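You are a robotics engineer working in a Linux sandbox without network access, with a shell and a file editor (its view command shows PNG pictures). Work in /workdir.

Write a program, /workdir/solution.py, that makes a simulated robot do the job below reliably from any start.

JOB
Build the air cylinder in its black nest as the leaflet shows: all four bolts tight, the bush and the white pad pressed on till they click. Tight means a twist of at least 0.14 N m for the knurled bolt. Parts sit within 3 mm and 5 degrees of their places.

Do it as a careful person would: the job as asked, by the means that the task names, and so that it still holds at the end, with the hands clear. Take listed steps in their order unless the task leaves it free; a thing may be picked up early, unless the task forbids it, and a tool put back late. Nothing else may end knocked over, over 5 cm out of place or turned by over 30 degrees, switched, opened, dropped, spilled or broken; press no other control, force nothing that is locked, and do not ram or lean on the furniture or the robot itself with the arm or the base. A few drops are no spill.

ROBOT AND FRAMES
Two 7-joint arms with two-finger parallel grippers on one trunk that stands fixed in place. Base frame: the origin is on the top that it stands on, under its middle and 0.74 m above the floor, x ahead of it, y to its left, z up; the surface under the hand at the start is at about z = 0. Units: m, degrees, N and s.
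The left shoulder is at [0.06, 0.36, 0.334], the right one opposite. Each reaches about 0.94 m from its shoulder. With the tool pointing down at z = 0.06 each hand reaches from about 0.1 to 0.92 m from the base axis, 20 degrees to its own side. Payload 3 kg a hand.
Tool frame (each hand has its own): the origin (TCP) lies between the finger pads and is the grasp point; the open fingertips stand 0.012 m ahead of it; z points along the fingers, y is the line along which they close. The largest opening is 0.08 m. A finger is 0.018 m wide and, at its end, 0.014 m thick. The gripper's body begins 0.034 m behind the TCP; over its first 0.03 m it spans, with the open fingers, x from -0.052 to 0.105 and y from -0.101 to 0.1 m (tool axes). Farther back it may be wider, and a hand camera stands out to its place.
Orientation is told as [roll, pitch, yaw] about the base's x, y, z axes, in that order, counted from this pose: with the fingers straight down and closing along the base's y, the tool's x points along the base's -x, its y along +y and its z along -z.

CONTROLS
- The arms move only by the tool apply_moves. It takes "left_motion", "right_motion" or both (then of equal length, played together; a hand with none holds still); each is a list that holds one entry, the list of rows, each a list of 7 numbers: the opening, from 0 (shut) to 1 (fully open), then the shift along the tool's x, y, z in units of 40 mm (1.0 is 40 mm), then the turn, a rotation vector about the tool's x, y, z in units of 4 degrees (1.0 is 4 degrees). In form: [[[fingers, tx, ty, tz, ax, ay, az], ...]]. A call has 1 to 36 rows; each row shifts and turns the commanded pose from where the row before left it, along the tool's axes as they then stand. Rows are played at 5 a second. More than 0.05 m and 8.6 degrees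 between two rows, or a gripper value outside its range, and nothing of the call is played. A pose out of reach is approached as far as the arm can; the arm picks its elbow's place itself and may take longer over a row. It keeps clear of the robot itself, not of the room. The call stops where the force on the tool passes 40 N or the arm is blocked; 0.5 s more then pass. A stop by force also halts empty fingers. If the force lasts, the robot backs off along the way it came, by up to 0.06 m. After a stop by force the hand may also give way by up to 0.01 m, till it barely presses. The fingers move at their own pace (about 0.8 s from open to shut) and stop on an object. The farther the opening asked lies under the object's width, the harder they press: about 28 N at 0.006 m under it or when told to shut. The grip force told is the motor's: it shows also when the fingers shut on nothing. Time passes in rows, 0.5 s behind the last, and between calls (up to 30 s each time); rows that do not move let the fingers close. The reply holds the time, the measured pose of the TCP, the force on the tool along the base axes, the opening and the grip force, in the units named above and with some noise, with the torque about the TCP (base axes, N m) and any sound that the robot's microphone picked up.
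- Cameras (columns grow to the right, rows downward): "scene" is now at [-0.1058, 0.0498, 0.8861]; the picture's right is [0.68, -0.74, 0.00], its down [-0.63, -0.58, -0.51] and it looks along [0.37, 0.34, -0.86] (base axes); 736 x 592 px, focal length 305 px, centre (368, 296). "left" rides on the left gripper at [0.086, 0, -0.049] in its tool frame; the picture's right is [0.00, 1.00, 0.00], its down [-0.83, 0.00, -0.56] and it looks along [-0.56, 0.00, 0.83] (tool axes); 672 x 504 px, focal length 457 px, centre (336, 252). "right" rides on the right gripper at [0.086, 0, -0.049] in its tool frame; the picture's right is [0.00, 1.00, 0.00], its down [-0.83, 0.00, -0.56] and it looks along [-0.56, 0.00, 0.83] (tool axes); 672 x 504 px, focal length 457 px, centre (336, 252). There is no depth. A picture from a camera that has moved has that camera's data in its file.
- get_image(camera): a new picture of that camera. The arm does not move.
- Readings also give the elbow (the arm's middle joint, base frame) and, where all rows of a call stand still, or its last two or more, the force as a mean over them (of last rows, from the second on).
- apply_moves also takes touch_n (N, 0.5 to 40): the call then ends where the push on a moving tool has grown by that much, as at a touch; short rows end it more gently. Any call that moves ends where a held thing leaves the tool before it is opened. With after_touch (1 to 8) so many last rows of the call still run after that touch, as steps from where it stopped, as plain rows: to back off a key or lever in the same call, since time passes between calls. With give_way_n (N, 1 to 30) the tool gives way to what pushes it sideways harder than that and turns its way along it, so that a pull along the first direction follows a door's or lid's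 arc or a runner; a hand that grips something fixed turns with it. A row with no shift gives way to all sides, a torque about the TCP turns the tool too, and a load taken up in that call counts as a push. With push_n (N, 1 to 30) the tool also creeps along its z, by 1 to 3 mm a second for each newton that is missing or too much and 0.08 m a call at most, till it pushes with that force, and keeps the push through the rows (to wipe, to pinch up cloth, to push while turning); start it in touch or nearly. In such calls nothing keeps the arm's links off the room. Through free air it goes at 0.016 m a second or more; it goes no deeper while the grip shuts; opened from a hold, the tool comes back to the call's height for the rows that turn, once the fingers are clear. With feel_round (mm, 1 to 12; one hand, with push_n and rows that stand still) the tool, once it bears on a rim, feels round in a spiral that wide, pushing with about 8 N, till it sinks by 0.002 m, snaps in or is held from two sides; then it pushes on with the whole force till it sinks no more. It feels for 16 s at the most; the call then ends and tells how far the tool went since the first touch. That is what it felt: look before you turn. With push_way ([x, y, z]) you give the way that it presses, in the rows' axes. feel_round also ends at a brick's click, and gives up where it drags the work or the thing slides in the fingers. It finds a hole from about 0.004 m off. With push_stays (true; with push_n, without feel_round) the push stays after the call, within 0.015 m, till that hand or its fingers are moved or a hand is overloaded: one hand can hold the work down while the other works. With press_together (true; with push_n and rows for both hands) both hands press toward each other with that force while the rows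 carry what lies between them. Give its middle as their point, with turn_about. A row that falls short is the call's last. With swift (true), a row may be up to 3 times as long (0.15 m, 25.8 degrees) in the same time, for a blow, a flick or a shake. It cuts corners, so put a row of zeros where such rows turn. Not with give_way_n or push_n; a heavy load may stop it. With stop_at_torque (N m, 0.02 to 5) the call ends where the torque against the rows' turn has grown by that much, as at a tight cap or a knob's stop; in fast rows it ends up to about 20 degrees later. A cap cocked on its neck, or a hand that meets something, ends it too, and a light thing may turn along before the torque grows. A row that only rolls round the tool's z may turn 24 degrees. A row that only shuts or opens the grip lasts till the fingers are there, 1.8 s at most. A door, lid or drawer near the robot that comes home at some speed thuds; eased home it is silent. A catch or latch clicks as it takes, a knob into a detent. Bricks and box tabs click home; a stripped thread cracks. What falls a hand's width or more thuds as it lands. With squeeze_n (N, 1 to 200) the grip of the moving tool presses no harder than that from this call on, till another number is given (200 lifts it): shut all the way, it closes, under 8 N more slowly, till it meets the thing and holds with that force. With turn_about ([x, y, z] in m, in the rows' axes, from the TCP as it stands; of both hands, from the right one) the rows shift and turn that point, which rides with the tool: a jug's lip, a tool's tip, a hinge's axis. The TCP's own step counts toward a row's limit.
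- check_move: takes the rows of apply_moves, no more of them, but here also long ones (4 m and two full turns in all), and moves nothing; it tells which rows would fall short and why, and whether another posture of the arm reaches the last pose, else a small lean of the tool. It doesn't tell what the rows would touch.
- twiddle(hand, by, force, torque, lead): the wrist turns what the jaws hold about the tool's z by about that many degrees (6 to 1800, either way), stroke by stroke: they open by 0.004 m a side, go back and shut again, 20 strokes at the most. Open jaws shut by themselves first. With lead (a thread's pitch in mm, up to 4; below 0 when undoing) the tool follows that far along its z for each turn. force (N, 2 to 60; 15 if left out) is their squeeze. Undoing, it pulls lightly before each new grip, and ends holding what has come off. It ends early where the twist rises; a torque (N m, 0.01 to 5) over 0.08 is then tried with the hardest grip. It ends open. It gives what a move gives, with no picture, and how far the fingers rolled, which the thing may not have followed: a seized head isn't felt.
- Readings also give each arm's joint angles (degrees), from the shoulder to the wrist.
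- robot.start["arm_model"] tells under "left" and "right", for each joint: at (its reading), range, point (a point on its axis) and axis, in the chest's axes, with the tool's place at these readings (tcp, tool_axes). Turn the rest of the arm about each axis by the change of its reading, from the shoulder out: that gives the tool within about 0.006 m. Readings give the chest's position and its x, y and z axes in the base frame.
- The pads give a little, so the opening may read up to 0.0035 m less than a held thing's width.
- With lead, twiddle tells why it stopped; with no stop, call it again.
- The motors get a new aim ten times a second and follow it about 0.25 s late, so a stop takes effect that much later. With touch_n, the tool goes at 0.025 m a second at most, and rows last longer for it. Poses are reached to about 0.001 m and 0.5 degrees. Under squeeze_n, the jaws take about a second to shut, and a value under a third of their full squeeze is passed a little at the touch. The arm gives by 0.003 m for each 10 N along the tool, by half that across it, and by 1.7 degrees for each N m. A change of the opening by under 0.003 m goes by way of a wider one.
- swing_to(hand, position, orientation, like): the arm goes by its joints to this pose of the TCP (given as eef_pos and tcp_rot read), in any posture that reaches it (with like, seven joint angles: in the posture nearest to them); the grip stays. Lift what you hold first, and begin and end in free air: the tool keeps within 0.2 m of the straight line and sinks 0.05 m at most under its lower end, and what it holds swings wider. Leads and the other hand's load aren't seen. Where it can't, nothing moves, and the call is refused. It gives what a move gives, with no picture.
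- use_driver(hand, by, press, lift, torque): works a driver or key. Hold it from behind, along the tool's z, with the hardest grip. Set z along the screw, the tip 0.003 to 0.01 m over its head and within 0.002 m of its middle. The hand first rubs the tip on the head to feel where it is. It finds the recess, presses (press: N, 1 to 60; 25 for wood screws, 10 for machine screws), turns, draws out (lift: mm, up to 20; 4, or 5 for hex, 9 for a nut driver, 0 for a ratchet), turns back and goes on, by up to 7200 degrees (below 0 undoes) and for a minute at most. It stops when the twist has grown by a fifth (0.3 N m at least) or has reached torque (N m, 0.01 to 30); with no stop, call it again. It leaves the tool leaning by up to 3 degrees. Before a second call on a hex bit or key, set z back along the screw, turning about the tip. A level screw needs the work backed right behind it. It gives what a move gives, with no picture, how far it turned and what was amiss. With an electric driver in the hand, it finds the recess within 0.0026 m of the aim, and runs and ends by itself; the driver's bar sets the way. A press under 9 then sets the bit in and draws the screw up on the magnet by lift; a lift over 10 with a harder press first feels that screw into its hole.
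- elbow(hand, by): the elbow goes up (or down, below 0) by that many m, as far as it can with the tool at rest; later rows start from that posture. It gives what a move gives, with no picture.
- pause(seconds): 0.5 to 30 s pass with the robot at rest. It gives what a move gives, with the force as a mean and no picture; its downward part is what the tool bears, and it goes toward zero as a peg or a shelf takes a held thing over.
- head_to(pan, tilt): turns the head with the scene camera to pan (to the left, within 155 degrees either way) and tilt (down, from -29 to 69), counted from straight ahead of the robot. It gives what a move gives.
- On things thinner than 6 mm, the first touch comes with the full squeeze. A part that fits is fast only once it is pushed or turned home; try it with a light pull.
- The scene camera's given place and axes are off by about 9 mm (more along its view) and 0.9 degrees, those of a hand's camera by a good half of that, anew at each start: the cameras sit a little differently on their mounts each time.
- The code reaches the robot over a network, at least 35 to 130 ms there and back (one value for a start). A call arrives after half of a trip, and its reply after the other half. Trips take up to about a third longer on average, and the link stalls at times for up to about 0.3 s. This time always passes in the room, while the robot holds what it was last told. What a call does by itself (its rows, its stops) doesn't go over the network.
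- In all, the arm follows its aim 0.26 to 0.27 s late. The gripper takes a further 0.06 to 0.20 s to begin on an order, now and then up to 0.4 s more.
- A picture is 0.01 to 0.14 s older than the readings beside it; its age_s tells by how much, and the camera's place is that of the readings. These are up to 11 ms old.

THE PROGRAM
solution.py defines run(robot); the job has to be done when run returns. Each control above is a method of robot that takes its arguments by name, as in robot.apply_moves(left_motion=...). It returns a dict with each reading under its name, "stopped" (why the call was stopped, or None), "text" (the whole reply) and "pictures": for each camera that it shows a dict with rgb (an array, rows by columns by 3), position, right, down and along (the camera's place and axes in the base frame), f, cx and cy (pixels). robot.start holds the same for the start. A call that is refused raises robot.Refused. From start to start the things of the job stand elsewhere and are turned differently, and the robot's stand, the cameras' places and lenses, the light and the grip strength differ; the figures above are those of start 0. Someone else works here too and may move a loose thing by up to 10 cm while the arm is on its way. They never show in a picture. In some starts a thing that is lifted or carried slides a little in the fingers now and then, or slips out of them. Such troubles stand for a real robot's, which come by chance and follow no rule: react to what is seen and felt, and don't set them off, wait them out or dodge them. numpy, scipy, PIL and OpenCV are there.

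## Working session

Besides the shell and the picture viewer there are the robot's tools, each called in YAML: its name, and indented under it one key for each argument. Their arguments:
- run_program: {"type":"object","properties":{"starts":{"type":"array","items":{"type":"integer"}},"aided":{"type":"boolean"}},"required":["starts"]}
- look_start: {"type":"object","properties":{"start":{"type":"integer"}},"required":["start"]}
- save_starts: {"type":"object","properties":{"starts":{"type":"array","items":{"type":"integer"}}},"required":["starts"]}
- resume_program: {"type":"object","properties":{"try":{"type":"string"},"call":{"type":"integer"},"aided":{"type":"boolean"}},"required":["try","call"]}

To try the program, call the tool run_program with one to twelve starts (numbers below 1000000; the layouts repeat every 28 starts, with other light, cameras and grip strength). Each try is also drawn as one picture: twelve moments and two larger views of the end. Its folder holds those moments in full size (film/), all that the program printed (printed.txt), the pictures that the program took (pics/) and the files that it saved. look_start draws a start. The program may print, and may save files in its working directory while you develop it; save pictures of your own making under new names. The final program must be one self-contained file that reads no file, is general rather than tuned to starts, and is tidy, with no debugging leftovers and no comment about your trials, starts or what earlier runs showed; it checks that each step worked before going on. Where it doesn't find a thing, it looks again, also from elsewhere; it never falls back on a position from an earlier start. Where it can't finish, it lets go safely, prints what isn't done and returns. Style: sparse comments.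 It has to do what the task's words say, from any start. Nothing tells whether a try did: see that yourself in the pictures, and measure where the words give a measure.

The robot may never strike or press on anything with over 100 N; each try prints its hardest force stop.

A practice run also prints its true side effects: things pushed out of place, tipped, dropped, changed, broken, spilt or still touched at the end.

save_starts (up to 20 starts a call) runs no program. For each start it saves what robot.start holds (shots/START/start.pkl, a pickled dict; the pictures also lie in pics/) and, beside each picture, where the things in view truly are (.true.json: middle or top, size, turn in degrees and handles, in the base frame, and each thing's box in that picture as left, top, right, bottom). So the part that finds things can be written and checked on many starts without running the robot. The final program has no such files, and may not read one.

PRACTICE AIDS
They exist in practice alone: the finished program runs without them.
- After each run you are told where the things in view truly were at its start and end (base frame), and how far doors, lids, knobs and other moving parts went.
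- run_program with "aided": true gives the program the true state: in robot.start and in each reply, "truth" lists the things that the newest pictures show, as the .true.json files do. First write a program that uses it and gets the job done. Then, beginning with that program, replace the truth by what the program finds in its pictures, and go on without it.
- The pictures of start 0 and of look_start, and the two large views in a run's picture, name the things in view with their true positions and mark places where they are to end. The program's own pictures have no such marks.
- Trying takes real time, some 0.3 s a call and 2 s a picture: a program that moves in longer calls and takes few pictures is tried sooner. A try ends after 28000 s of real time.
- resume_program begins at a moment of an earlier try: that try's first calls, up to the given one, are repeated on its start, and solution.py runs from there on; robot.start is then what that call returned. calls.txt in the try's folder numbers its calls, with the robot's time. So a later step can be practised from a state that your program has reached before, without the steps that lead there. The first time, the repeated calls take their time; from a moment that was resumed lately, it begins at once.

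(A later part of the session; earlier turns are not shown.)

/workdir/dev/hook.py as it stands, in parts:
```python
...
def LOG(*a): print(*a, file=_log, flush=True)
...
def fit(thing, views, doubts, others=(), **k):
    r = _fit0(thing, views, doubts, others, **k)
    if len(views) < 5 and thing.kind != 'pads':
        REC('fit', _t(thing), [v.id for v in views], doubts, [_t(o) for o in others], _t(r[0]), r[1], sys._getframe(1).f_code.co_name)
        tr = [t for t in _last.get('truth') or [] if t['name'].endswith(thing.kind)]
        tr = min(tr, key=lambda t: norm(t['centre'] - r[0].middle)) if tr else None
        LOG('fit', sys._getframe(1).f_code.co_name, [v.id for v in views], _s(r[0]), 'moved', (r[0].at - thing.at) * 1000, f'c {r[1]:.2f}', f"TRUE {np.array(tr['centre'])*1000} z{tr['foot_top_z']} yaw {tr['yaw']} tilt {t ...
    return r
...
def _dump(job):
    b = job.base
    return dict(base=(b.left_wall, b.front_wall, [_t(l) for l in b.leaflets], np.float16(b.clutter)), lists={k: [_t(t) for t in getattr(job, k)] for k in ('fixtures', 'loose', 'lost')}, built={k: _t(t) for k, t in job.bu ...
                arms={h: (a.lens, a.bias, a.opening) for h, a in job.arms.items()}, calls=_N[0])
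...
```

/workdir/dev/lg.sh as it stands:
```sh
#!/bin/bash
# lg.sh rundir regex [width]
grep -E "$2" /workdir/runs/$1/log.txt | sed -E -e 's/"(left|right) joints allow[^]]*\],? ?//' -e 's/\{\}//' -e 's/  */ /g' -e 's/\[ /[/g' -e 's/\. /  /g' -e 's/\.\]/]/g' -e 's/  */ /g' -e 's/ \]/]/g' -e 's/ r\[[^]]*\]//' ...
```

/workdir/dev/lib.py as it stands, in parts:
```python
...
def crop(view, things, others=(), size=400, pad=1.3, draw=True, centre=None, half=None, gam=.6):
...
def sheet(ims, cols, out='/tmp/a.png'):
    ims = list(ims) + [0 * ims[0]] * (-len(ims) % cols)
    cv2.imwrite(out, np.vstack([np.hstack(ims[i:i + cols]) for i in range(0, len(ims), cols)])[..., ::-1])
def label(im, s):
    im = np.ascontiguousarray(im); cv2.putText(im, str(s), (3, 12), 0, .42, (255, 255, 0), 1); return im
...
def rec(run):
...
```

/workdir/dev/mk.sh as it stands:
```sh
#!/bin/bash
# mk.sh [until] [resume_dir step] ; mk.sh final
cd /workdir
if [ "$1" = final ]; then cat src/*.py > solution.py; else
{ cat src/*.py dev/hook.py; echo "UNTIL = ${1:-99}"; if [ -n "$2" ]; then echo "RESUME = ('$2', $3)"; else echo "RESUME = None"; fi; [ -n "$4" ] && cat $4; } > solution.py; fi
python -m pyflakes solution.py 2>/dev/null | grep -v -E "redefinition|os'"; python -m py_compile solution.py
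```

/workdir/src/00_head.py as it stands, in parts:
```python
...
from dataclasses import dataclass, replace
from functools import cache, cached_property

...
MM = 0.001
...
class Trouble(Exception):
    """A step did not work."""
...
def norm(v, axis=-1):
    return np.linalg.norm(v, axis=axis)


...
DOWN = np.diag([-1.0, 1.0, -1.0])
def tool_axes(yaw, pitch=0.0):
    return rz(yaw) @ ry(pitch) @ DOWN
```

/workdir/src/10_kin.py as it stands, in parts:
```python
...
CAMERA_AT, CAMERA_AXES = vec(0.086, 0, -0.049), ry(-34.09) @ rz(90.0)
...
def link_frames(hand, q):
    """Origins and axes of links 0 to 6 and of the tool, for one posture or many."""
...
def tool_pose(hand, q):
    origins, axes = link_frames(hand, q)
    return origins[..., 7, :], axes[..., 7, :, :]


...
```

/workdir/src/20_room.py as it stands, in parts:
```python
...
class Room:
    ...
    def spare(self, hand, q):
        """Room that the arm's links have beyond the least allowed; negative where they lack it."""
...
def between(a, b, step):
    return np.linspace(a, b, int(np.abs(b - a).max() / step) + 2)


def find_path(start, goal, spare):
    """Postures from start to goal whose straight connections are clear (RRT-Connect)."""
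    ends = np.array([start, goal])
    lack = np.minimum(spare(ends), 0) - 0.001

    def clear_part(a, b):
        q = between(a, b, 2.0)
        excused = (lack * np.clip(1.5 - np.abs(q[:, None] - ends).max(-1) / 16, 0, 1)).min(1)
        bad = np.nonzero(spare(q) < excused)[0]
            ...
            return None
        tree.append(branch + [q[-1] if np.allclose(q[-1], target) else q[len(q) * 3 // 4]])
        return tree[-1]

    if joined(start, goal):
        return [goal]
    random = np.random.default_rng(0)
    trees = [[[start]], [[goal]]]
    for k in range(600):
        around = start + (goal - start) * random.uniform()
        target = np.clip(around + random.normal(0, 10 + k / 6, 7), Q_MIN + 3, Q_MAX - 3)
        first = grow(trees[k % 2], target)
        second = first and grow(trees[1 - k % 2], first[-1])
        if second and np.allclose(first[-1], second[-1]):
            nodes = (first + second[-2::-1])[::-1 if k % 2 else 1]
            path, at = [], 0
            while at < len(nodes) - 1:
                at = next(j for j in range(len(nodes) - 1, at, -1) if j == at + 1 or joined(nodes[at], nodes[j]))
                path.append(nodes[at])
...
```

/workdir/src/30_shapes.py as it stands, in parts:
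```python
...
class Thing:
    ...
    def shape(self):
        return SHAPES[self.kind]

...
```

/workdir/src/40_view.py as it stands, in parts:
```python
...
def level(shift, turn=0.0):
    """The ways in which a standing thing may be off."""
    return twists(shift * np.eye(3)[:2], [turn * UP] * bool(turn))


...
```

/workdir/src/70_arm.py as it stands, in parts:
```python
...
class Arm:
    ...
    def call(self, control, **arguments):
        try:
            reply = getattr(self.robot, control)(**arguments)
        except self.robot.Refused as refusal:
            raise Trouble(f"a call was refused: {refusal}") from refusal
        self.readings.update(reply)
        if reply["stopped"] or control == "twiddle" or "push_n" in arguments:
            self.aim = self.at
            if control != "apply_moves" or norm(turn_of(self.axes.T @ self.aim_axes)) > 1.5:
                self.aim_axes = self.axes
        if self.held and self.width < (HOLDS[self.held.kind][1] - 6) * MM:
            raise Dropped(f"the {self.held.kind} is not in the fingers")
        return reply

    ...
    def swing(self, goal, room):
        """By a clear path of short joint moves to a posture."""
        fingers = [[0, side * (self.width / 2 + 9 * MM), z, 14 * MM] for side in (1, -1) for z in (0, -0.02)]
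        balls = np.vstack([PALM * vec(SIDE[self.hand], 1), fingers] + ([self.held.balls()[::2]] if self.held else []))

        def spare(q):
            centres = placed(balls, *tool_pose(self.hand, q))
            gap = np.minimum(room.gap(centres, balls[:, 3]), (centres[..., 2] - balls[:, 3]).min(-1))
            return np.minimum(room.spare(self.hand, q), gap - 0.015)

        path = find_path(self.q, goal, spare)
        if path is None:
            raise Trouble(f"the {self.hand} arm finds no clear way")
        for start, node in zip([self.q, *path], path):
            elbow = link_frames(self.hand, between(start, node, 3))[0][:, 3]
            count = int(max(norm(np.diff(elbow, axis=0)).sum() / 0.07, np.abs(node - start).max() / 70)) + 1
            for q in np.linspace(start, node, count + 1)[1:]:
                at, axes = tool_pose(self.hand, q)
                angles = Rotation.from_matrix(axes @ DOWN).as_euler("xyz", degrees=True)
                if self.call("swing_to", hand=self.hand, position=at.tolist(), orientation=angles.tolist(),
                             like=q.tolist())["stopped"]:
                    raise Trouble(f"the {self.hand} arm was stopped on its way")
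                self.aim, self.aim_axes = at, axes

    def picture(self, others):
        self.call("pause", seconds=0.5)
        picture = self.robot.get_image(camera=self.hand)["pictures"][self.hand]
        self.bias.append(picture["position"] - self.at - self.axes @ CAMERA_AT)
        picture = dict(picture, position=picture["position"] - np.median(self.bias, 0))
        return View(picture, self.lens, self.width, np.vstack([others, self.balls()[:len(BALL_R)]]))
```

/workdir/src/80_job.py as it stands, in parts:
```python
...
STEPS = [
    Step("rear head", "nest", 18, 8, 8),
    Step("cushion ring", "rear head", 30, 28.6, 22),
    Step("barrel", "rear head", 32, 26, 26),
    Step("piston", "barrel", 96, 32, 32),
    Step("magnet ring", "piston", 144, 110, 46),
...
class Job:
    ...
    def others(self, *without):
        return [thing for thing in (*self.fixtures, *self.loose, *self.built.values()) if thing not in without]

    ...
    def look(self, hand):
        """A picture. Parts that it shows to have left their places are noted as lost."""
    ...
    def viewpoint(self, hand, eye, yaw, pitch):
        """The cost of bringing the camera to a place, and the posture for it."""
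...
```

```bash
cd /workdir; cat /tmp/h0; dev/lg.sh 018_start121 '^====|fit put|TOUCH|changed|push_n' 170; sed -n '/==== step 5/,$p' runs/018_start121/log.txt | grep -v pause | sed -E -e 's/  */ /g' -e 's/ F\[[^]]*\]//' | cut -c1-170 | head -42
```

```text
2 l42:2/1 l-12:2/1 l-18:0/0 l18:1/0 l18:1/0 l18:0/1 l42:1/1 l18:0/0 l12:0/0 r-18:0/1 l12:0/1 l24:0/0 l30:1/0 l24:0/0 swings 102 cpu 26 1
3 l:1/2 l-12:1/2 l-24:2/0 l42:0/0 NONE-magnet ring l-24:0/1 r-18:0/2 r-18:2/0 r-6:0/0 r:0/1 r:0/0 r-6:0/0 r-12:0/0 r:0/0 swings 91 cpu 21 9
5 [rear r-18:1/0] r6:0/1 r:4/0 r:0/0 r:0/0 r18:0/0 l18:0/1 r12:0/2 r12:1/0 r:0/0 r:0/0 r:0/0 r:0/0 r:1/0 r:0/0 swings 104 cpu 13 0
6 l18:3/1 l-12:5/2 r-30:1/0 l-18:1/1 l-18:2/1 l42:1/0 l42:2/1 r-18:1/0 r-6:0/0 r:0/1 r:0/0 r-6:0/0 l24:1/0 r:2/0 swings 175 cpu 27 2
7 l18:1/2 l-12:1/1 l-18:0/1 l-18:0/0 l6:1/2 l18:0/1 r-24:0/2 l-18:2/0 l12:0/0 r-18:0/1 l12:0/1 l24:0/0 l-12:3/1 l-18:2/1 swings 150 cpu 32 2
8 r12:1/0 NONE-cushion ring r:0/0 l12:0/1 l-18:2/0 r:0/1 r30:1/1 r6:0/0 r:0/0 r:0/0 r:0/0 r:0/0 r:0/0 r12:1/0 swings 81 cpu 11 3
10 r:2/1 [cush l54:4/1] r-6:0/0 r-18:1/0 r:0/0 l-18:2/0 r18:0/0 r12:0/2 r:1/0 r:0/0 r:0/0 r:0/0 r:0/0 r:1/0 r:0/0 swings 130 cpu 23 1
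11 l:3/2 [cush l60:1/4] r:1/0NOPATH1NOPATH2 l36:4/0 l30:1/0 l24:0/0 r:0/1 l24:0/2 r:0/0 r-6:0/0 r:0/1 r:0/0 r-6:0/0 r-12:1/0 r:0/0 swings 182 cpu 31 9
12 l-12:2/3 l-12:6/2 r12:0/0 r-12:0/0 r-18:1/0 l-18:2/1 r-12:0/2 r6:0/0 r:0/0 r:0/0 r:0/0 r:0/0 r6:0/0 r:1/0 swings 127 cpu 22 1
13 l:0/2 r-12:0/0 l24:0/0 r-24:0/0 l54:4/0 l-18:2/1 r12:0/2 r6:1/0 r:0/0 r:0/0 r:0/0 r:0/0 r:0/0 r-6:0/0 swings 142 cpu 25 1
14 [pist l:0/0] l36:2/1 r12:2/0 r:0/0 r:1/0 r-24:2/0 r12:0/1 r-12:0/2 r:1/0 r:0/0 r:0/0 r:0/0 r:0/0 r:0/0 r:1/0 swings 101 cpu 17 0
15 l:2/2 l:2/2 r:1/0 l24:1/0 r-18:2/0 r30:2/0 l36:1/1 r-18:2/0 r-6:0/0 r:0/1 r:0/0 r-6:0/0 l24:0/0 r:0/0 swings 159 cpu 25 1
16 l:1/2 l:5/2 r-30:1/0 r:0/0 NONE-magnet ring r-12:0/1 r30:1/1 r:0/0 r:0/0 r:0/0 r:0/0 r:0/0 l30:2/0 r:0/0 swings 104 cpu 15 16
17 [rear l60:1/1] l12:2/3 l-12:5/2 r:0/0 r:1/0 r6:0/0 r-30:1/0 r-12:0/2 r:0/0 r:0/0 r:0/0 r:0/0 r:0/0 r:0/0 r:1/0 swings 102 cpu 18 1
18 l:1/2 l12:3/1 r:0/0 r:0/0 r12:1/0 l24:0/0 r-12:0/2 r:0/0 r:0/0 r:0/0 r:0/0 r:1/0 r:1/0 r:0/0 swings 120 cpu 15 1
19 r30:3/3 r:0/0 r:0/0 r-18:1/0 l24:3/1 r-24:1/0 r-12:0/2 r:1/1 r:0/0 r:0/0 r:0/0 r-6:0/1 r:1/0 r-6:1/0 swings 126 cpu 19 2
20 l:0/2 l-12:2/1 l-18:1/0 l-18:0/0 NONE-magnet ring l18:0/1 l54:0/1 l18:3/0 l12:0/0 r-18:0/1 l12:0/1 l18:0/1 l30:1/0 l12:1/1 swings 101 cpu 31 7
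21 l30:1/0 l12:3/1 l-18:0/0 l18:1/0 l-18:1/0 l18:0/1 l24:0/2 l-18:2/0 l12:0/0 r-18:0/1 l12:0/1 l18:0/1 l12:3/1 r24:0/1 swings 131 cpu 34 1
22 l:1/2 l-12:1/1 l54:0/0 l-12:0/1 l48:1/0 l18:0/1 l24:0/2 l12:2/1 l12:0/0 r-18:0/1 l18:0/0 l18:0/1 l18:1/0 l18:0/0 swings 112 cpu 35 2
23 l30:1/1 l-12:3/2 l-30:2/0 l-24:2/0 r:1/0 l30:1/0 l30:1/1 r:0/0 r-6:0/0 r:0/1 r:0/0 r-6:0/0 r:2/0 r:0/0 swings 152 cpu 22 3
24 r:3/1 r:0/0 l60:3/0 l24:0/0 l36:1/0 l30:1/0 l30:0/1 [bush l48:0/0] r:0/0 r-6:0/0 r:0/1 r:0/0 r-6:0/0 [wipe l54:1/0] r:0/0 l18:0/1 swings 175 cpu 33 1
25 r-24:1/2 r6:0/0 r:0/0 r:1/0 l36:1/0 l42:1/0 r12:0/2 r:1/0 r:0/0 r:0/0 r:0/0 r:0/0 r12:0/0 r:1/0 swings 97 cpu 13 0
26 r-6:3/0 r:1/0 l12:0/1 r-48:1/0 r12:2/0 r-6:0/1 r30:1/1 r:1/0 r:0/0 r:0/0 r:0/0 r:0/0 r:0/0 r18:0/0 swings 95 cpu 15 0
27 l-6:1/3 [pist l-12:1/0] l-12:1/1 l18:0/0 l18:0/0 l18:2/0 r-24:2/0 l18:1/2 l-12:3/1 l12:0/0 r-18:0/1 l18:0/0 l24:0/0 l18:0/0 l30:1/0 swings 151 cpu 40 2
==== step 0 rear head after call 76 real 91 cpu 16
 105 128s apply r touch_n: 6 o0 d[-0.2 0.2 20] -> [328.7 264.9 32.4] [-0.7 0.8 179.4] F[0.6 1.4 -2] w57.7 TOUCH 
 108 131s apply r push_n: 10 o0 d[0 0 0] -> [328.7 265 32.1] [-0.3 0.7 179.4] F[1.4 -1.3 6.9] w57.7 
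fit put [113] rear head [329.4 264.8 8.1] yaw 0.1 moved [-0.2 0.8 0.1] c 0.35 TRUE [322 265 20] z[0.008, 0.032] yaw -90.0 tilt 0
==== step 1 cushion ring after call 113 real 174 cpu 18
fit put [146] cushion ring [330.1 265 23.7] yaw -0.8 moved [-0.3 -0 1.7] c 0.32 TRUE [328 265 29] z[0.021, 0.037] yaw 157.0 tilt 10
==== step 2 barrel after call 146 real 224 cpu 19
 171 200s apply r touch_n: 6 o0 d[-0 -0.1 16] -> [330.4 266.2 90.9] [0.4 -0.1 21.5] F[-0.6 -0.2 0.2] w37.9 TOUCH 
 174 203s apply r push_n: 10 o0 d[0 0 0] -> [330.7 266.3 90.7] [0.4 -0.1 21.5] F[-2.6 -4.8 10] w37.9 
fit put [179] barrel [329.4 265.7 26] yaw -0.4 moved [-0.5 0.4 0] c 0.40 TRUE [330 266 61] z[0.026, 0.096] yaw 42.0 tilt 0
==== step 3 piston after call 179 real 277 cpu 20
 203 238s apply r touch_n: 6 o0 d[-2.4 -0.4 74] -> [331.5 267.9 132.7] [0.4 1.5 59.7] F[-1 -0.2 0.7] w9.6 TOUCH 
 206 241s apply r push_n: 10 o0 d[0 0 0] -> [331.6 268.5 132.4] [0.3 1.7 59.7] F[-0.5 -1.4 8.4] w9.6 
fit put [211] piston [329.3 265.6 32.7] yaw -0.4 moved [-0.2 -0.1 0.7] c 0.42 TRUE [330 266 88] z[0.032, 0.144] yaw -21.0 tilt 0
==== step 4 magnet ring after call 211 real 336 cpu 21
fit put [249] magnet ring [329.3 266.4 44.4] yaw -0.4 moved [-0.1 0 -1.6] c 0.33 TRUE [329 266 51] z[0.046, 0.055] yaw -99.0 tilt 0
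==== step 5 spring after call 249 real 388 cpu 23
==== step 5 spring after call 249 real 388 cpu 23
>> take stance spring left rise 70 [247.7 530.2 38. ] [ 0. -24. 105.] q[ 37. 13. -43. 162. 130. -20. -32.] cost 2.1
 250 293s apply l o80 d[0. 0. 0.] r[0. 0. 0.] -> [265.9 360. 745.2] [ -0.1 -19.9 -0.2] w80.4 q[ 0 -50 0 100 0 110 0] 
 251 295s swing r dq 1 -> [418.7 200.5 310.6] [ 0.6 -3. 51.2] w80.1 q[57 20 1 96 0 61 6] 
 252 296s swing r dq 3 -> [481.3 103.6 422.4] [ 0.8 -5.8 43. ] w80.1 q[50 8 -3 97 1 70 4] 
 253 297s swing r dq 6 -> [506.9 -7.9 521.5] [ 0.8 -8.6 34.2] w80.1 q[45 -4 -6 97 0 78 4] 
 254 299s swing r dq 1 -> [ 494.4 -122.7 605.7] [ 0.7 -11.5 25.9] w80.1 q[ 28 -15 1 98 0 86 2] 
 255 300s swing r dq 1 -> [ 443.9 -227.1 672.9] [ 0.8 -14.4 17.1] w80.1 q[ 18 -27 0 99 0 94 2] 
 256 302s swing r dq 0 -> [ 364.1 -308.8 720.2] [ 0.3 -17.3 8.5] w80.1 q[ 9 -39 0 100 0 102 1] 
 257 303s swing r dq 0 -> [ 265.3 -359.5 746.1] [ 0.1 -19.9 0. ] w80.1 q[ 0 -50 0 100 0 110 0] 
 258 304s swing l dq 0 -> [410.2 308.6 689.4] [-25.2 -22.4 -3.7] w80.4 q[ 7 -39 -8 110 22 89 -5] 
 259 305s swing l dq 1 -> [528.4 287.5 610.3] [-50.1 -20.7 10.7] w80.4 q[ 11 -29 -14 120 44 68 -11] 
 260 307s swing l dq 0 -> [607.6 317.7 475.2] [-61.6 -9.2 34. ] w80.4 q[ 19 -19 -22 131 66 45 -16] 
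 261 308s swing l dq 3 -> [596.5 390.2 294.4] [-51.8 1.4 60.1] w80.4 q[ 22 -8 -26 141 88 24 -22] 
 262 309s swing l dq 11 -> [461.4 476.3 144.4] [-27.2 -3.5 86.9] w80.4 q[ 20 2 -26 151 110 2 -28] 
 263 311s swing l dq 3 -> [248. 530. 108.4] [ -0.1 -23.7 105. ] w80.4 q[ 34 12 -40 162 128 -20 -30] 
fit locate [265] spring [247.7 530.4 0. ] yaw 0.0 lean [0. 0.] moved [ 0.4 -1.4 0. ] c 0.33 TRUE [248. 533. 20.] z[0.0, 0.04] yaw 26.0 tilt 0
 266 314s apply l 'touch_n': 6 o80 d[18.4 -0. 37.8] r[-0. -0. 0.] -> [248.7 529.2 66.3] [ 0.1 -23.8 104.9] w80.4 q[ 38 25 -39 161 128 -10 -23] 
 err [0.6 0.4 0.3] [-0.2 0. -0.1]
fit locate [268] spring [247.7 530.3 0. ] yaw 0.0 lean [0. 0.] moved [ 0. -0.1 0. ] c 0.24 TRUE [248. 533. 20.] z[0.0, 0.04] yaw 26.0 tilt 0
 269 316s apply l o34 d[ 0.1 -0. -0. ] r[0. 0. 0.] -> [248.5 529.3 66.3] [ 0.2 -23.8 104.9] w33.9 q[ 38 25 -39 161 128 -10 -23] 
 err [0.4 0.6 0.3] [-0.2 0.1 -0. ]
 270 318s apply l 'touch_n': 6 o34 d[11.4 0. 25.6] r[0. 0. 0.] -> [248.7 528.4 38. ] [ 0.1 -23.8 104.9] w33.9 q[ 40 34 -38 159 131 -3 -21] 
 err [ 0.6 -0.3 -0. ] [-0.2 0. -0.1]
 271 319s apply l o0 d[0. 0. 0.] r[0. 0. 0.] -> [248.5 528.9 38. ] [ 0.1 -23.8 104.9] w21.1 q[ 40 34 -39 159 131 -3 -21] 
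 272 322s apply l o0 d[-28.5 0. -63.9] r[0. 0. 0.] -> [248. 529.2 107.7] [ 0.1 -23.8 105. ] w21.1 q[ 32 12 -37 162 127 -21 -28] 
 err [-0.1 0.5 -0.3] [-0.2 0. 0. ] foot [247.4 531.2 69.7]
fit measure_held [274] spring [245.8 535.1 70.8] yaw 0.2 lean [ 1.2 -3.3] moved [-1.3 3.8 0.8] c 0.38 TRUE [247. 533. 90.] z[0.07, 0.11] yaw 26.0 tilt 0
>> put spring stance spring left rise 95 [331. 266.1 122. ] [ 0. -24. 172.1] q[ 18. -21. -1. 157. 4. 68. -173.] cost 0.5
275 swing_to REFUSED it found no way there; nothing moved [ 27. 1. -25. 161. 86. 9. -76.]
!! TROUBLE in put a call was refused: it found no way there; nothing moved
>> search spring [246.3 535.1 70.4] yaw 0.0 lean [ 1.1 -3.2]
 276 324s apply l o80 d[0. 0. 0.] r[0. 0. 0.] -> [248.2 529.2 107.5] [ 0.1 -23.8 104.9] w80.2 q[ 32 12 -37 162 127 -21 -28] 
 277 326s swing l dq 2 -> [366. 489. 97.7] [-13.4 -6.8 70.4] w80.2 q[ 28 2 -35 164 92 1 -29] 
 278 327s swing l dq 0 -> [408.7 405.2 127.7] [-25.6 -0.3 32.1] w80.2 q[ 20 -8 -30 165 59 23 -33] 
 279 329s swing l dq 1 -> [362.2 357.9 159.9] [-27.7 3.5 -6. ] w80.2 q[ 14 -18 -26 166 26 45 -36] 
 280 330s swing l dq 1 -> [279.4 401.7 182.5] [-21.3 16.7 -37.4] w80.2 q[ 8 -28 -23 168 -8 66 -39] 
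 281 332s swing l dq 1 -> [279.9 421.2 185.5] [-11.9 35.8 -50.4] w80.2 q[ 10 -22 -12 164 -23 73 -32] 
 282 333s swing l dq 1 -> [306.5 430.4 202.4] [ 0.2 53.7 -59.7] w80.2 q[ 13 -16 -2 161 -39 79 -25] 
 285 335s apply l o80 d[0. 0. 0.] r[0. 0. 0.] -> [306.4 430.5 202.3] [ 0.1 53.7 -59.7] w80.2 q[ 13 -16 -2 161 -39 79 -25] 
 286 336s apply l o80 d[0. 0. 0.] r[0. 0. 0.] -> [306.4 430.5 202.3] [ 0.1 53.7 -59.7] w80.2 q[ 13 -16 -2 161 -39 79 -25] 
fit <genexpr> [284] spring [252.8 521.3 0. ] yaw 0.0 lean [0. 0.] moved [ 0.7 -1.6 0. ] c 0.17 TRUE [247. 533. 20.] z[0.0, 0.04] yaw 26.0 tilt 0
```

```bash
cd /workdir && cat > dev/st.sh <<'E'
#!/bin/bash
# st.sh rundir from to [exclude regex] [width]
sed -n "/==== step $2 /,/==== step $3 /p" /workdir/runs/$1/log.txt | grep -v -E "pause|swing [lr] dq${4:+|$4}" | sed -E -e 's/\{\}//' -e 's/  */ /g' -e 's/\[ /[/g' -e 's/\. /  /g' -e 's/\.\]/]/g' -e 's/  */ /g' -e 's/ \]/]/g' -e 's/ r\[[^]]*\]//' -e "s/, 'push_way': \[[^]]*\]//" -e 's/stopped in row ([0-9]+) \([a-z ]*\): the force on the tool changed[^{]*/TOUCH /' -e 's/ lean \[0 0\]//' -e "s/'//g" -e 's/ [0-9]+s / /' -e 's/-0([] ])/0\1/g' -e 's/ d\[0 0 0\]//' | { if [ -z "$Q" ]; then sed -E 's/( w[0-9.]+) q\[[^]]*\]/\1/'; else cat; fi; } | cut -c1-${5:-200}
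E
chmod +x dev/st.sh; dev/st.sh 018_start121 0 4 'apply' | sed -E 's/ z\[[^]]*\]//'
```

```text
==== step 0 rear head after call 76 real 91 cpu 16
>> take stance rear head right rise 70 [296 387.2 24] [0 0 155.1] q[56 67 32 55 -33 66 -71] cost 1.1
fit locate [85] rear head [296 388.1 0] yaw -25.0 moved [0 0.9 0] c 0.35 TRUE [289 391 12] yaw -115.0 tilt 0
 err [0 -0.2 -0.1] [0.1 0 0.1]
fit locate [88] rear head [295.9 388 0] yaw -25.0 moved [-0.1 -0.1 0] c 0.33 TRUE [289 391 12] yaw -115.0 tilt 0
 err [0.1 0 0.3] [0.1 0 0.1]
 err [-0.6 0.6 0] [0.1 0 0.1]
 err [0.1 -0.1 0.8] [0.1 0 0.1] foot [296.8 387.6 70.8]
fit measure_held [94] rear head [296.1 387.4 71] yaw -25.0 lean [0.1 -0.1] moved [0 -0.1 0.2] c 0.28 TRUE [290 391 82] yaw -115.0 tilt 0
>> put rear head stance rear head right rise 45 [329.6 264 32] [0 0 -179.9] q[66 42 1 96 -1 42 -113] cost 0.5
fit measure_held [98] rear head [330.5 263.3 54.5] yaw 0.4 lean [0.9 0.5] moved [0.4 -0.4 0.5] c 0.33 TRUE [323 264 65] yaw -90.0 tilt 0
fit locate [98] nest [328.4 264.6 0] yaw 0.0 moved [-1.1 0.7 0] c 0.21 
 err [0.2 0 0.1] [-0.1 0 0.2] foot [329.7 263.9 53.9]
 err [0.4 0.4 -0.7] [-0.1 0.1 0.1] foot [329.9 264.3 24.3]
fit measure_held [102] rear head [329.9 263.8 25.3] yaw 0.6 lean [0.4 0.3] moved [0.2 -0.1 0.2] c 0.37 TRUE [322 265 36] yaw -90.0 tilt 0
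fit locate [102] nest [328.9 265.2 0] yaw 0.0 moved [-0.7 1.3 0] c 0.18 
 err [0.4 -0.2 0.1] [-0.1 -0.2 -0.3] foot [330 263.7 25.3]
 err [0.5 0.1 0.3] [-0.1 -0.2 -0.3] foot [330.1 264 22.3]
 err [0.8 0.5 7.4] [0 -0.2 -0.1] foot [330.4 264.5 9.4]
fit measure_held [107] rear head [330.2 264.1 9.9] yaw 0.3 lean [0.3 -0.3] moved [0.1 0 0] c 0.36 TRUE [322 265 20] yaw -90.0 tilt 1
 err [-1.7 -0.3 -3.5] [0 0.1 0]
fit put [113] rear head [329.4 264.8 8.1] yaw 0.1 moved [-0.2 0.8 0.1] c 0.35 TRUE [322 265 20] yaw -90.0 tilt 0
fit locate [113] rear head [329.3 264.9 8] yaw -0.4 moved [-0.3 0.9 0] c 0.37 TRUE [322 265 20] yaw -90.0 tilt 0
==== step 1 cushion ring after call 113 real 174 cpu 18
>> take stance cushion ring right rise 70 [233.5 226.8 17] [0 0 -105] q[65 32 9 113 -8 35 -176] cost 0.4
fit locate [117] cushion ring [234.1 227.4 0] yaw 0.0 moved [0.7 0.6 0] c 0.38 TRUE [234 228 5] yaw 32.0 tilt 0
 err [-0.5 0.1 -0.4] [0.2 -0.1 0]
fit locate [120] cushion ring [234.1 227.3 0] yaw 0.0 moved [-0.1 -0.2 0] c 0.32 TRUE [234 228 5] yaw 32.0 tilt 0
 err [-0.4 0.1 -0.3] [0.3 -0.1 0]
 err [0.2 0.3 0.4] [0.2 -0.1 0]
 err [0.5 0.2 0.4] [0.2 -0.1 0] foot [234.5 227.1 70]
fit measure_held [126] cushion ring [234.2 225.4 69.5] yaw 0.1 lean [-0.2 -0.9] moved [-0.4 -1.6 -0.5] c 0.49 TRUE [235 228 75] yaw 31.0 tilt 0
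>> put cushion ring stance cushion ring right rise 38 [329.3 264.9 45.6] [0 0 22.1] q[64 41 2 96 -2 43 46] cost 0.2
fit measure_held [132] cushion ring [331 266.2 65.3] yaw 127.1 lean [3.1 1.3] moved [0.1 0 -0.8] c 0.38 TRUE [328 265 72] yaw 158.0 tilt 0
fit locate [132] rear head [330 265.5 8] yaw -0.4 moved [0.7 0.6 0] c 0.32 TRUE [322 265 20] yaw -90.0 tilt 0
 err [-0.8 0.3 -0.2] [0 0 -0.1] foot [329.2 265.7 65.2]
 err [-0.3 0.3 -0.6] [0 0.1 -0.2] foot [329.7 265.7 36.4]
fit measure_held [136] cushion ring [329.9 265.8 36.5] yaw 127.1 lean [0.6 0.5] moved [0.1 -0.1 -0.2] c 0.45 TRUE [327 265 43] yaw 158.0 tilt 3
fit locate [136] rear head [330.4 265.1 8] yaw -0.8 moved [0.4 -0.4 0] c 0.27 TRUE [322 265 20] yaw -90.0 tilt 0
 err [-0.5 0.3 0.2] [-0.1 0 -0.2] foot [329.9 265.3 37.1]
 err [-0.5 0.4 0] [-0.1 0 -0.2] foot [329.9 265.4 34]
 err [-0.6 0.7 0.2] [-0.1 0 -0.2] foot [329.8 265.7 28.8]
fit measure_held [141] cushion ring [330.1 266 29.4] yaw 127.1 lean [-0.1 0.3] moved [0.1 0 -0.1] c 0.45 TRUE [327 265 36] yaw 158.0 tilt 4
 err [-0.1 -0.6 -0.6] [-0.1 0 -0.2]
fit put [146] cushion ring [330.1 265 23.7] yaw -0.8 moved [-0.3 0 1.7] c 0.32 TRUE [328 265 29] yaw 157.0 tilt 10
fit locate [146] cushion ring [330.2 265.1 22] yaw -0.8 moved [-0.2 0 0] c 0.31 TRUE [328 265 29] yaw 157.0 tilt 10
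==== step 2 barrel after call 146 real 224 cpu 19
>> take stance barrel right rise 70 [278.3 149.5 60] [0 0 75] q[66 19 0 127 0 35 -8] cost 0.2
fit locate [151] barrel [278.1 150.3 0] yaw 0.0 moved [-0.2 0.8 0] c 0.39 TRUE [279 151 35] yaw 96.0 tilt 0
 err [0.3 0 0.2] [0.1 0.1 0]
fit locate [154] barrel [278.2 150.5 0] yaw 0.0 moved [0.2 0.2 0] c 0.34 TRUE [279 151 35] yaw 96.0 tilt 0
 err [0.2 -0.2 0.3] [0.1 0.1 0]
 err [-0.4 0.4 0.2] [0.1 0.1 0]
 err [-0.5 -0.1 1.1] [0.1 0.2 0] foot [277.5 150.2 70.9]
fit measure_held [160] barrel [278 150.4 71.4] yaw 0.1 lean [-0.3 -0.7] moved [0.3 0 0.6] c 0.34 TRUE [278 150 106] yaw 96.0 tilt 0
>> put barrel stance barrel right rise 41 [330.4 265.1 86] [0 0 21.7] q[65 37 2 96 -2 47 46] cost 0.2
fit measure_held [164] barrel [329.5 265.3 68.1] yaw -52.9 lean [-0.5 0.2] moved [-0.5 -0.1 0.4] c 0.44 TRUE [330 265 102] yaw 43.0 tilt 0
fit locate [164] rear head [329.8 265.4 8] yaw -0.4 moved [-0.6 0.3 0] c 0.33 TRUE [322 265 20] yaw -90.0 tilt 0
 err [0.2 0.1 -0.3] [0.2 -0.1 -0.2] foot [330 265.7 67.4]
 err [-1.1 0.4 0.2] [0.2 -0.2 -0.2] foot [328.8 266 39.2]
fit measure_held [168] barrel [328.7 266 39.8] yaw -53.4 lean [-0.4 -0.1] moved [-0.1 -0.1 0.2] c 0.52 TRUE [329 266 73] yaw 42.0 tilt 0
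fit locate [168] rear head [329.9 265.3 8] yaw -0.4 moved [0.1 -0.1 0] c 0.34 TRUE [322 265 20] yaw -90.0 tilt 0
 err [-0.6 1 0.1] [0 -0.4 -0.2] foot [329.6 266.4 39.3]
 err [-0.3 0.5 0.4] [0 -0.4 -0.2] foot [329.9 265.9 36.4]
 err [-0.5 0.6 11.8] [0 -0.3 -0.2] foot [329.6 265.9 31.8]
fit measure_held [173] barrel [329.7 266.2 32.2] yaw -53.4 lean [-0.6 0] moved [0.1 0 0.2] c 0.54 TRUE [330 266 66] yaw 42.0 tilt 0
 err [0.4 -0.4 -4.8] [-0.1 0 -0.2]
fit put [179] barrel [329.4 265.7 26] yaw -0.4 moved [-0.5 0.4 0] c 0.40 TRUE [330 266 61] yaw 42.0 tilt 0
fit locate [179] barrel [329.4 265.7 26] yaw -0.4 moved [-0.4 0.4 0] c 0.40 TRUE [330 266 61] yaw 42.0 tilt 0
==== step 3 piston after call 179 real 277 cpu 20
>> take stance piston right rise 70 [428.2 216.2 100] [0 0 52.5] q[59 34 -2 95 2 52 4] cost 0.2
fit locate [183] piston [428 217 0] yaw 0.0 moved [-0.2 0.8 0] c 0.36 TRUE [428 217 56] yaw -28.0 tilt 0
 err [0.1 -0.4 0.4] [0 0.3 -0.1]
fit locate [186] piston [427.7 216.9 0] yaw 0.0 moved [-0.3 -0.1 0] c 0.36 TRUE [428 217 56] yaw -28.0 tilt 0
 err [0.3 -0.3 0.4] [0 0.3 -0.1]
 err [-0.1 0.4 0.2] [0 0.2 -0.1]
 err [-0.2 -0.7 -0.2] [0 0.2 -0.1] foot [427.2 216.1 69.6]
fit measure_held [192] piston [427.1 216.4 69.7] yaw 0.2 lean [-0.4 -0.6] moved [0 -0.1 0] c 0.38 TRUE [427 216 125] yaw -28.0 tilt 0
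>> put piston stance piston right rise 99 [329.4 265.7 132] [0 0 59.6] q[67 29 0 93 0 58 7] cost 0.2
fit measure_held [196] piston [330.6 266.7 131] yaw 7.4 lean [-1.3 -1.5] moved [0.3 0.4 -0.5] c 0.38 TRUE [330 266 187] yaw -21.0 tilt 0
fit locate [196] barrel [329.5 265.7 26] yaw -0.4 moved [0 0 0] c 0.45 TRUE [330 266 61] yaw 42.0 tilt 0
 err [0.4 0.2 0.5] [0 -0.1 0.1] foot [330.1 266 130.9]
 err [0.2 0.6 -0.4] [0 -0.1 0.1] foot [329.9 266.4 102.6]
fit measure_held [200] piston [329.5 266.8 103.1] yaw 7.4 lean [-0.1 -0.4] moved [-0.1 0.1 0.1] c 0.40 TRUE [331 267 159] yaw -21.0 tilt 1
fit locate [200] barrel [329.5 265.7 26] yaw -0.4 moved [0.1 -0.1 0] c 0.45 TRUE [330 266 61] yaw 42.0 tilt 0
 err [-0.1 0.2 -0.2] [0.3 -0.2 0.1] foot [329.7 266.4 102.9]
 err [-0.1 0.2 0.2] [0.3 -0.2 0.1] foot [329.7 266.4 100.2]
 err [0.2 -0.1 6.2] [0.4 -0.1 0.1] foot [329.9 266.2 32.2]
fit measure_held [205] piston [329.4 265.8 32.3] yaw 7.4 lean [0.1 -0.2] moved [-0.4 -0.5 0] c 0.57 TRUE [331 267 88] yaw -21.0 tilt 1
 err [-1.1 -0.9 -5.6] [0.1 0.1 0.1]
fit put [211] piston [329.3 265.6 32.7] yaw -0.4 moved [-0.2 -0.1 0.7] c 0.42 TRUE [330 266 88] yaw -21.0 tilt 0
fit locate [211] piston [329.5 265.9 32] yaw -0.4 moved [0 0.3 0] c 0.41 TRUE [330 266 88] yaw -21.0 tilt 0
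==== step 4 magnet ring after call 211 real 336 cpu 21
```

```bash
cd /workdir && cat > dev/show.py <<'E'
# show.py run id[:kind] ... : overlays of the fits (result) ; env G=1 shows the guess instead
exec(open('/workdir/dev/lib.py').read()); import os
V,F,L=rec(sys.argv[1]); ims=[]; S=int(os.environ.get('S',400))
for a in sys.argv[2:]:
    i,_,k=a.partition(':'); i=int(i)
    if k=='full': ims.append(label(cv2.resize(np.pad(np.uint8(255*(V[i].rgb/255)**.7)[::-1,::-1],((84,84),(0,0),(0,0))),(S,S),interpolation=cv2.INTER_AREA),i)); continue
    f=[f for f in F if i in f['ids'] and f['thing'].kind.startswith(k)][0]
    ims.append(label(crop(V[i],[f['thing'] if os.environ.get('G') else f['res']],f['others'],size=S,pad=float(os.environ.get('P',1.3))),f"{i} {f['caller']} {f['c']:.2f}"))
sheet(ims,int(os.environ.get('C',4)))
E
OMP_NUM_THREADS=1 python dev/show.py 018_start121 120 126 132:cu 146 265 268 274 196:pi; grep lens runs/018_start121/log.txt
```

```text
lens [ 3.7  0.8  2.2 -0.6 -0.6  0. ] [ 3.7 -1.6 11.2  1.1  2.3 -4.2]
```

View /tmp/a.png

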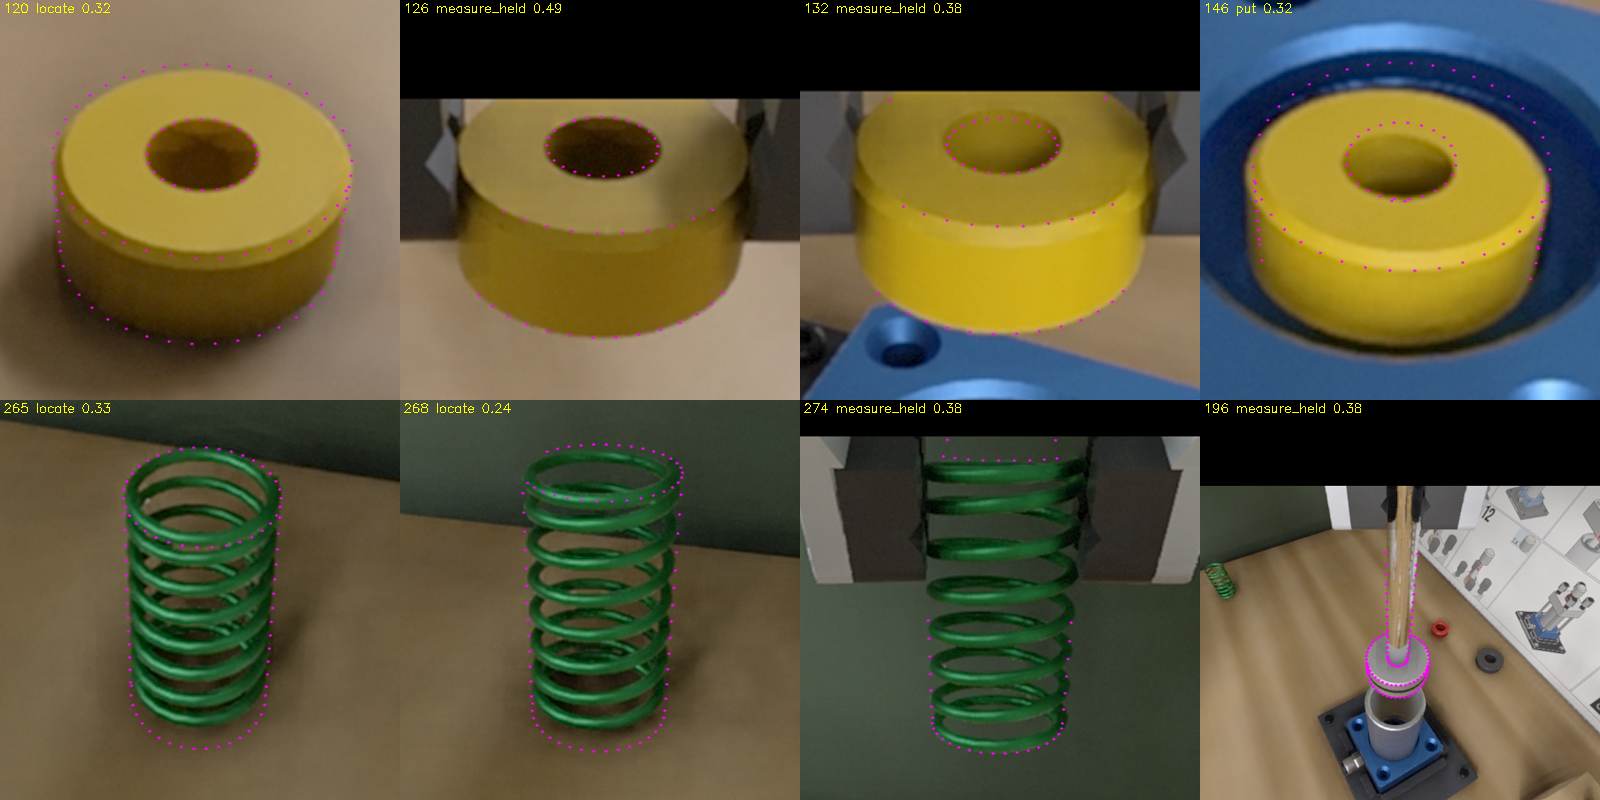

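```bash
cd /workdir && python - <<'E'
s=open('src/70_arm.py').read()
a=s.index("        path = find_path(self.q, goal, spare)"); b=s.index("    def picture")
s=s[:a]+'''        path = (find_path(self.q, goal, partial(spare, margin=0.05), 120)
                or find_path(self.q, goal, partial(spare, margin=0.015), 900))
        if not path:
            raise Trouble(f"the {self.hand} arm finds no clear way")
        for start, node in zip([self.q, *path], path):
            elbow = link_frames(self.hand, between(start, node, 3))[0][:, 3]
            count = int(max(norm(np.diff(elbow, axis=0)).sum() / 0.07, np.abs(node - start).max() / 60)) + 1
            for q in np.linspace(start, node, count + 1)[1:]:
                self.stride(q)

    def stride(self, q):
        """To a posture nearby, in halves if the robot refuses the whole."""
        at, axes = tool_pose(self.hand, q)
        angles = Rotation.from_matrix(axes @ DOWN).as_euler("xyz", degrees=True)
        try:
            reply = self.call("swing_to", hand=self.hand, position=at.tolist(), orientation=angles.tolist(),
                              like=q.tolist())
        except self.robot.Refused as refusal:
            if np.abs(q - self.q).max() < 8:
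                raise Trouble(f"the {self.hand} arm does not go on") from refusal
            self.stride((self.q + q) / 2)
            self.stride(q)
            return
        if reply["stopped"]:
            raise Trouble(f"the {self.hand} arm was stopped on its way")
        self.aim, self.aim_axes = at, axes

'''+s[b:]
s=s.replace("def spare(q):","def spare(q, margin):").replace("gap - 0.015)","(gap - margin) * 0.015 / margin)")
s=s.replace('''        try:
            reply = getattr(self.robot, control)(**arguments)
        except self.robot.Refused as refusal:
            raise Trouble(f"a call was refused: {refusal}") from refusal
''','''        reply = getattr(self.robot, control)(**arguments)
''')
open('src/70_arm.py','w').write(s)
s=open('src/20_room.py').read()
s=s.replace("def find_path(start, goal, spare):","def find_path(start, goal, spare, tries):").replace("for k in range(600):","for k in range(tries):").replace("10 + k / 6","10 + 3 * np.sqrt(k)")
open('src/20_room.py','w').write(s)
s=open('src/00_head.py').read()
s=s.replace("cache, cached_property","cache, cached_property, partial")
open('src/00_head.py','w').write(s)
E
cat > dev/e7.py <<'E'
def _do(s, step):
    if step is not STEPS[0]: return
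    pickle.dump(_dump(s), open('state0.pkl', 'wb'))
    seen=set()
    for part in list(s.loose)+[s.built['nest']]:
        if part.kind in seen: continue
        seen.add(part.kind); views=[]
        for pitches,d in (((-10,-22,0),(.11,.13,.16,.2)),((22,34,45),(.12,.14,.17,.2)),((5,12,60),(.115,.14,.17,.2))):
            for dist in d:
                o=[(s.viewpoint('left',e:=part.middle-(dist+max(part.size-.02,0))*(tool_axes(y,p)@CAMERA_AXES)[:,2],y,p),e) for y in range(-180,180,20) for p in pitches]
                o=[x for x in o if np.isfinite(x[0][0]) and tool_pose('left',x[0][1])[0][2]>.035 and all(norm(x[1]-v.eye)>.05 for v in views)]
                if o: break
            if not o: continue
            try: s.swing('left',min(o,key=lambda x:x[0][0])[0][1]); views.append(s.look('left'))
            except Trouble as e: LOG(e)
        fit(part,views,level(3*MM,3*part.shape.bodies[0].half.any()),s.others(part))
Job.do=_do
E
dev/mk.sh 99 "" "" dev/e7.py
```

```text
(no output)
```

run_program:
  starts: [112]
  aided: true

```text
start 112: the program ran to its end; ended at 455 s after 389 calls; force stops 0; side effects: none; picture: runs/019_start112/film.png
truly, at the start (base frame, m): cushion ring middle [0.42, 0.61, 0.005], turned 142.0 degrees; cylinder barrel middle [0.265, 0.58, 0.035], turned 174.0 degrees; piston middle [0.357, 0.616, 0.056], turned -27.0 degrees; return spring middle [0.358, 0.563, 0.02], turned -76.0 degrees; wiper ring middle [0.192, 0.305, 0.005], turned -6.0 degrees; guide bush middle [0.433, 0.4, 0.011], turned -18.0 degrees; clamp pad middle [0.269, 0.267, 0.011], turned -99.0 degrees; knurled bolt middle [0.358, 0.328, 0.067], turned 103.0 degrees; knurled bolt middle [0.368, 0.283, 0.067], turned 103.0 degrees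; knurled bolt middle [0.378, 0.24, 0.067], turned 103.0 degrees; knurled bolt middle [0.389, 0.196, 0.067], turned 103.0 degrees; leaflet middle [0.587, 0.552, 0.133], turned -91.0 degrees; leaflet middle [0.584, -0.21, 0.133], turned -90.0 degrees; spark guard middle [0.36, 0.093, 0.029], turned -86.0 degrees; end stop middle [0.3, 0.075, 0.018], turned 90.0 degrees; bolt block middle [0.373, 0.262, 0.028], turned -77.0 degrees
truly, at the end (base frame, m): cushion ring middle [0.42, 0.61, 0.005], turned 142.0 degrees; cylinder barrel middle [0.265, 0.58, 0.035], turned 174.0 degrees; piston middle [0.357, 0.616, 0.056], turned -27.0 degrees; return spring middle [0.358, 0.563, 0.02], turned -76.0 degrees; wiper ring middle [0.192, 0.305, 0.005], turned -6.0 degrees; guide bush middle [0.433, 0.4, 0.011], turned -18.0 degrees; clamp pad middle [0.269, 0.267, 0.011], turned -99.0 degrees; knurled bolt middle [0.358, 0.328, 0.067], turned 103.0 degrees; knurled bolt middle [0.368, 0.283, 0.067], turned 103.0 degrees; knurled bolt middle [0.378, 0.24, 0.067], turned 103.0 degrees; knurled bolt middle [0.389, 0.196, 0.067], turned 103.0 degrees; bolt block middle [0.373, 0.262, 0.028], turned -77.0 degrees; leaflet middle [0.592, 0.55, 0.133], turned -90.0 degrees; probe cradle middle [0.215, 0.124, 0.012], turned -87.0 degrees; spark guard middle [0.36, 0.093, 0.029], turned -86.0 degrees; end stop middle [0.3, 0.075, 0.018], turned 90.0 degrees
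```

```bash
cd /workdir && dev/lg.sh 019_start112 '^fit|REFUS|^lens' 150 | sed -E 's/ z\[.*//'; cat > /tmp/b.py <<'E'
exec(open('/workdir/dev/lib.py').read())
V,F,L=rec('019_start112'); ims=[]
for f in F:
    if f['thing'].kind.split()[0] not in sys.argv[2:]: continue
    vs=[V[i] for i in f['ids']]; r,c=fit(f['thing'],vs,f['doubts'],f['others'])
    for v in vs[:int(sys.argv[1])]: ims.append(label(crop(v,[r],f['others'],size=480,pad=1.08),f'{v.id} {c:.2f}'))
sheet(ims,4)
E
OMP_NUM_THREADS=1 python /tmp/b.py 2 wiper bush magnet pad barrel spring
```

```text
lens [-1.6 2.4 5.1 0.3 -1.1 3] [-0.1 1.3 1.5 -0.3 -0.1 1.4]
83 swing_to REFUSED it found no way there; nothing moved [-84 -31 3 171 -31 102 -75]
85 swing_to REFUSED it found no way there; nothing moved [-84 -31 3 171 -31 102 -75]
87 swing_to REFUSED it found no way there; nothing moved [-84 -31 3 171 -31 102 -75]
89 swing_to REFUSED it found no way there; nothing moved [-84 -31 3 171 -31 102 -75]
fit _do [80, 95] rear head [180.5 617.7 0] yaw -40.3 moved [0.3 -0.4 0] c 0.40 TRUE [175 623 12]
fit _do [101, 115, 126] front head [185.7 517 0] yaw 6.1 moved [0.1 -0.1 0] c 0.55 TRUE [186 517 11]
fit _do [136, 144, 150] bolt [367.7 283.5 6] yaw 0.0 moved [0.1 0.2 0] c 0.44 TRUE [368 283 67]
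fit _do [157, 163, 168] cushion ring [420.4 609.8 0] yaw 0.0 moved [0 0.2 0] c 0.46 TRUE [420 610 5]
177 swing_to REFUSED it found no way there; nothing moved [43 9 -11 169 -152 -21 -54]
178 swing_to REFUSED it found no way there; nothing moved [47 6 -5 170 -151 -25 -63]
179 swing_to REFUSED it found no way there; nothing moved [49 4 -1 171 -151 -28 -67]
180 swing_to REFUSED it found no way there; nothing moved [46 9 -0 166 -151 -28 -94]
181 swing_to REFUSED it found no way there; nothing moved [49 6 1 168 -151 -29 -82]
183 swing_to REFUSED it found no way there; nothing moved [49 6 1 168 -151 -29 -82]
187 swing_to REFUSED it found no way there; nothing moved [23 13 -24 162 -151 -20 -189]
189 swing_to REFUSED it found no way there; nothing moved [23 13 -24 162 -151 -20 -189]
191 swing_to REFUSED it found no way there; nothing moved [23 13 -24 162 -151 -20 -189]
192 swing_to REFUSED it found no way there; nothing moved [21 12 -21 162 -152 -20 -185]
fit _do [] wiper ring [191.5 304.5 0] yaw 0.0 moved [0 0 0] c 0.00 TRUE [192 305 5]
fit _do [202, 213, 225] spring [357.5 563 0] yaw 0.0 moved [-0.1 -0.3 0] c 0.27 TRUE [358 563 20]
fit _do [230, 249, 260] bush [432.6 400.3 0] yaw 0.0 moved [0.2 0.2 0] c 0.43 TRUE [433 400 11]
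fit _do [271, 280, 290] magnet ring [186.8 747.4 0] yaw 0.0 moved [0.2 -0.4 0] c 0.33 TRUE [187 748 5]
297 swing_to REFUSED it found no way there; nothing moved [12 1 58 171 130 -30 -3]
299 swing_to REFUSED it found no way there; nothing moved [12 1 58 171 130 -30 -3]
301 swing_to REFUSED it found no way there; nothing moved [12 1 58 171 130 -30 -3]
302 swing_to REFUSED it found no way there; nothing moved [14 -1 52 169 131 -28 -0]
fit _do [322, 328] pad [268.3 266.6 0] yaw 0.0 moved [-0.1 -0.2 0] c 0.32 TRUE [269 267 11]
fit _do [340, 350, 358] barrel [265.2 580.1 0] yaw 0.0 moved [0.1 0.2 0] c 0.35 TRUE [265 580 35]
fit _do [362, 369, 373] piston [357.1 616.2 0] yaw 0.0 moved [0 0 0] c 0.49 TRUE [357 616 56]
fit _do [379, 385, 389] nest [329.3 463.7 0] yaw 0.1 moved [-0.2 -1.2 0] c 0.26 
```

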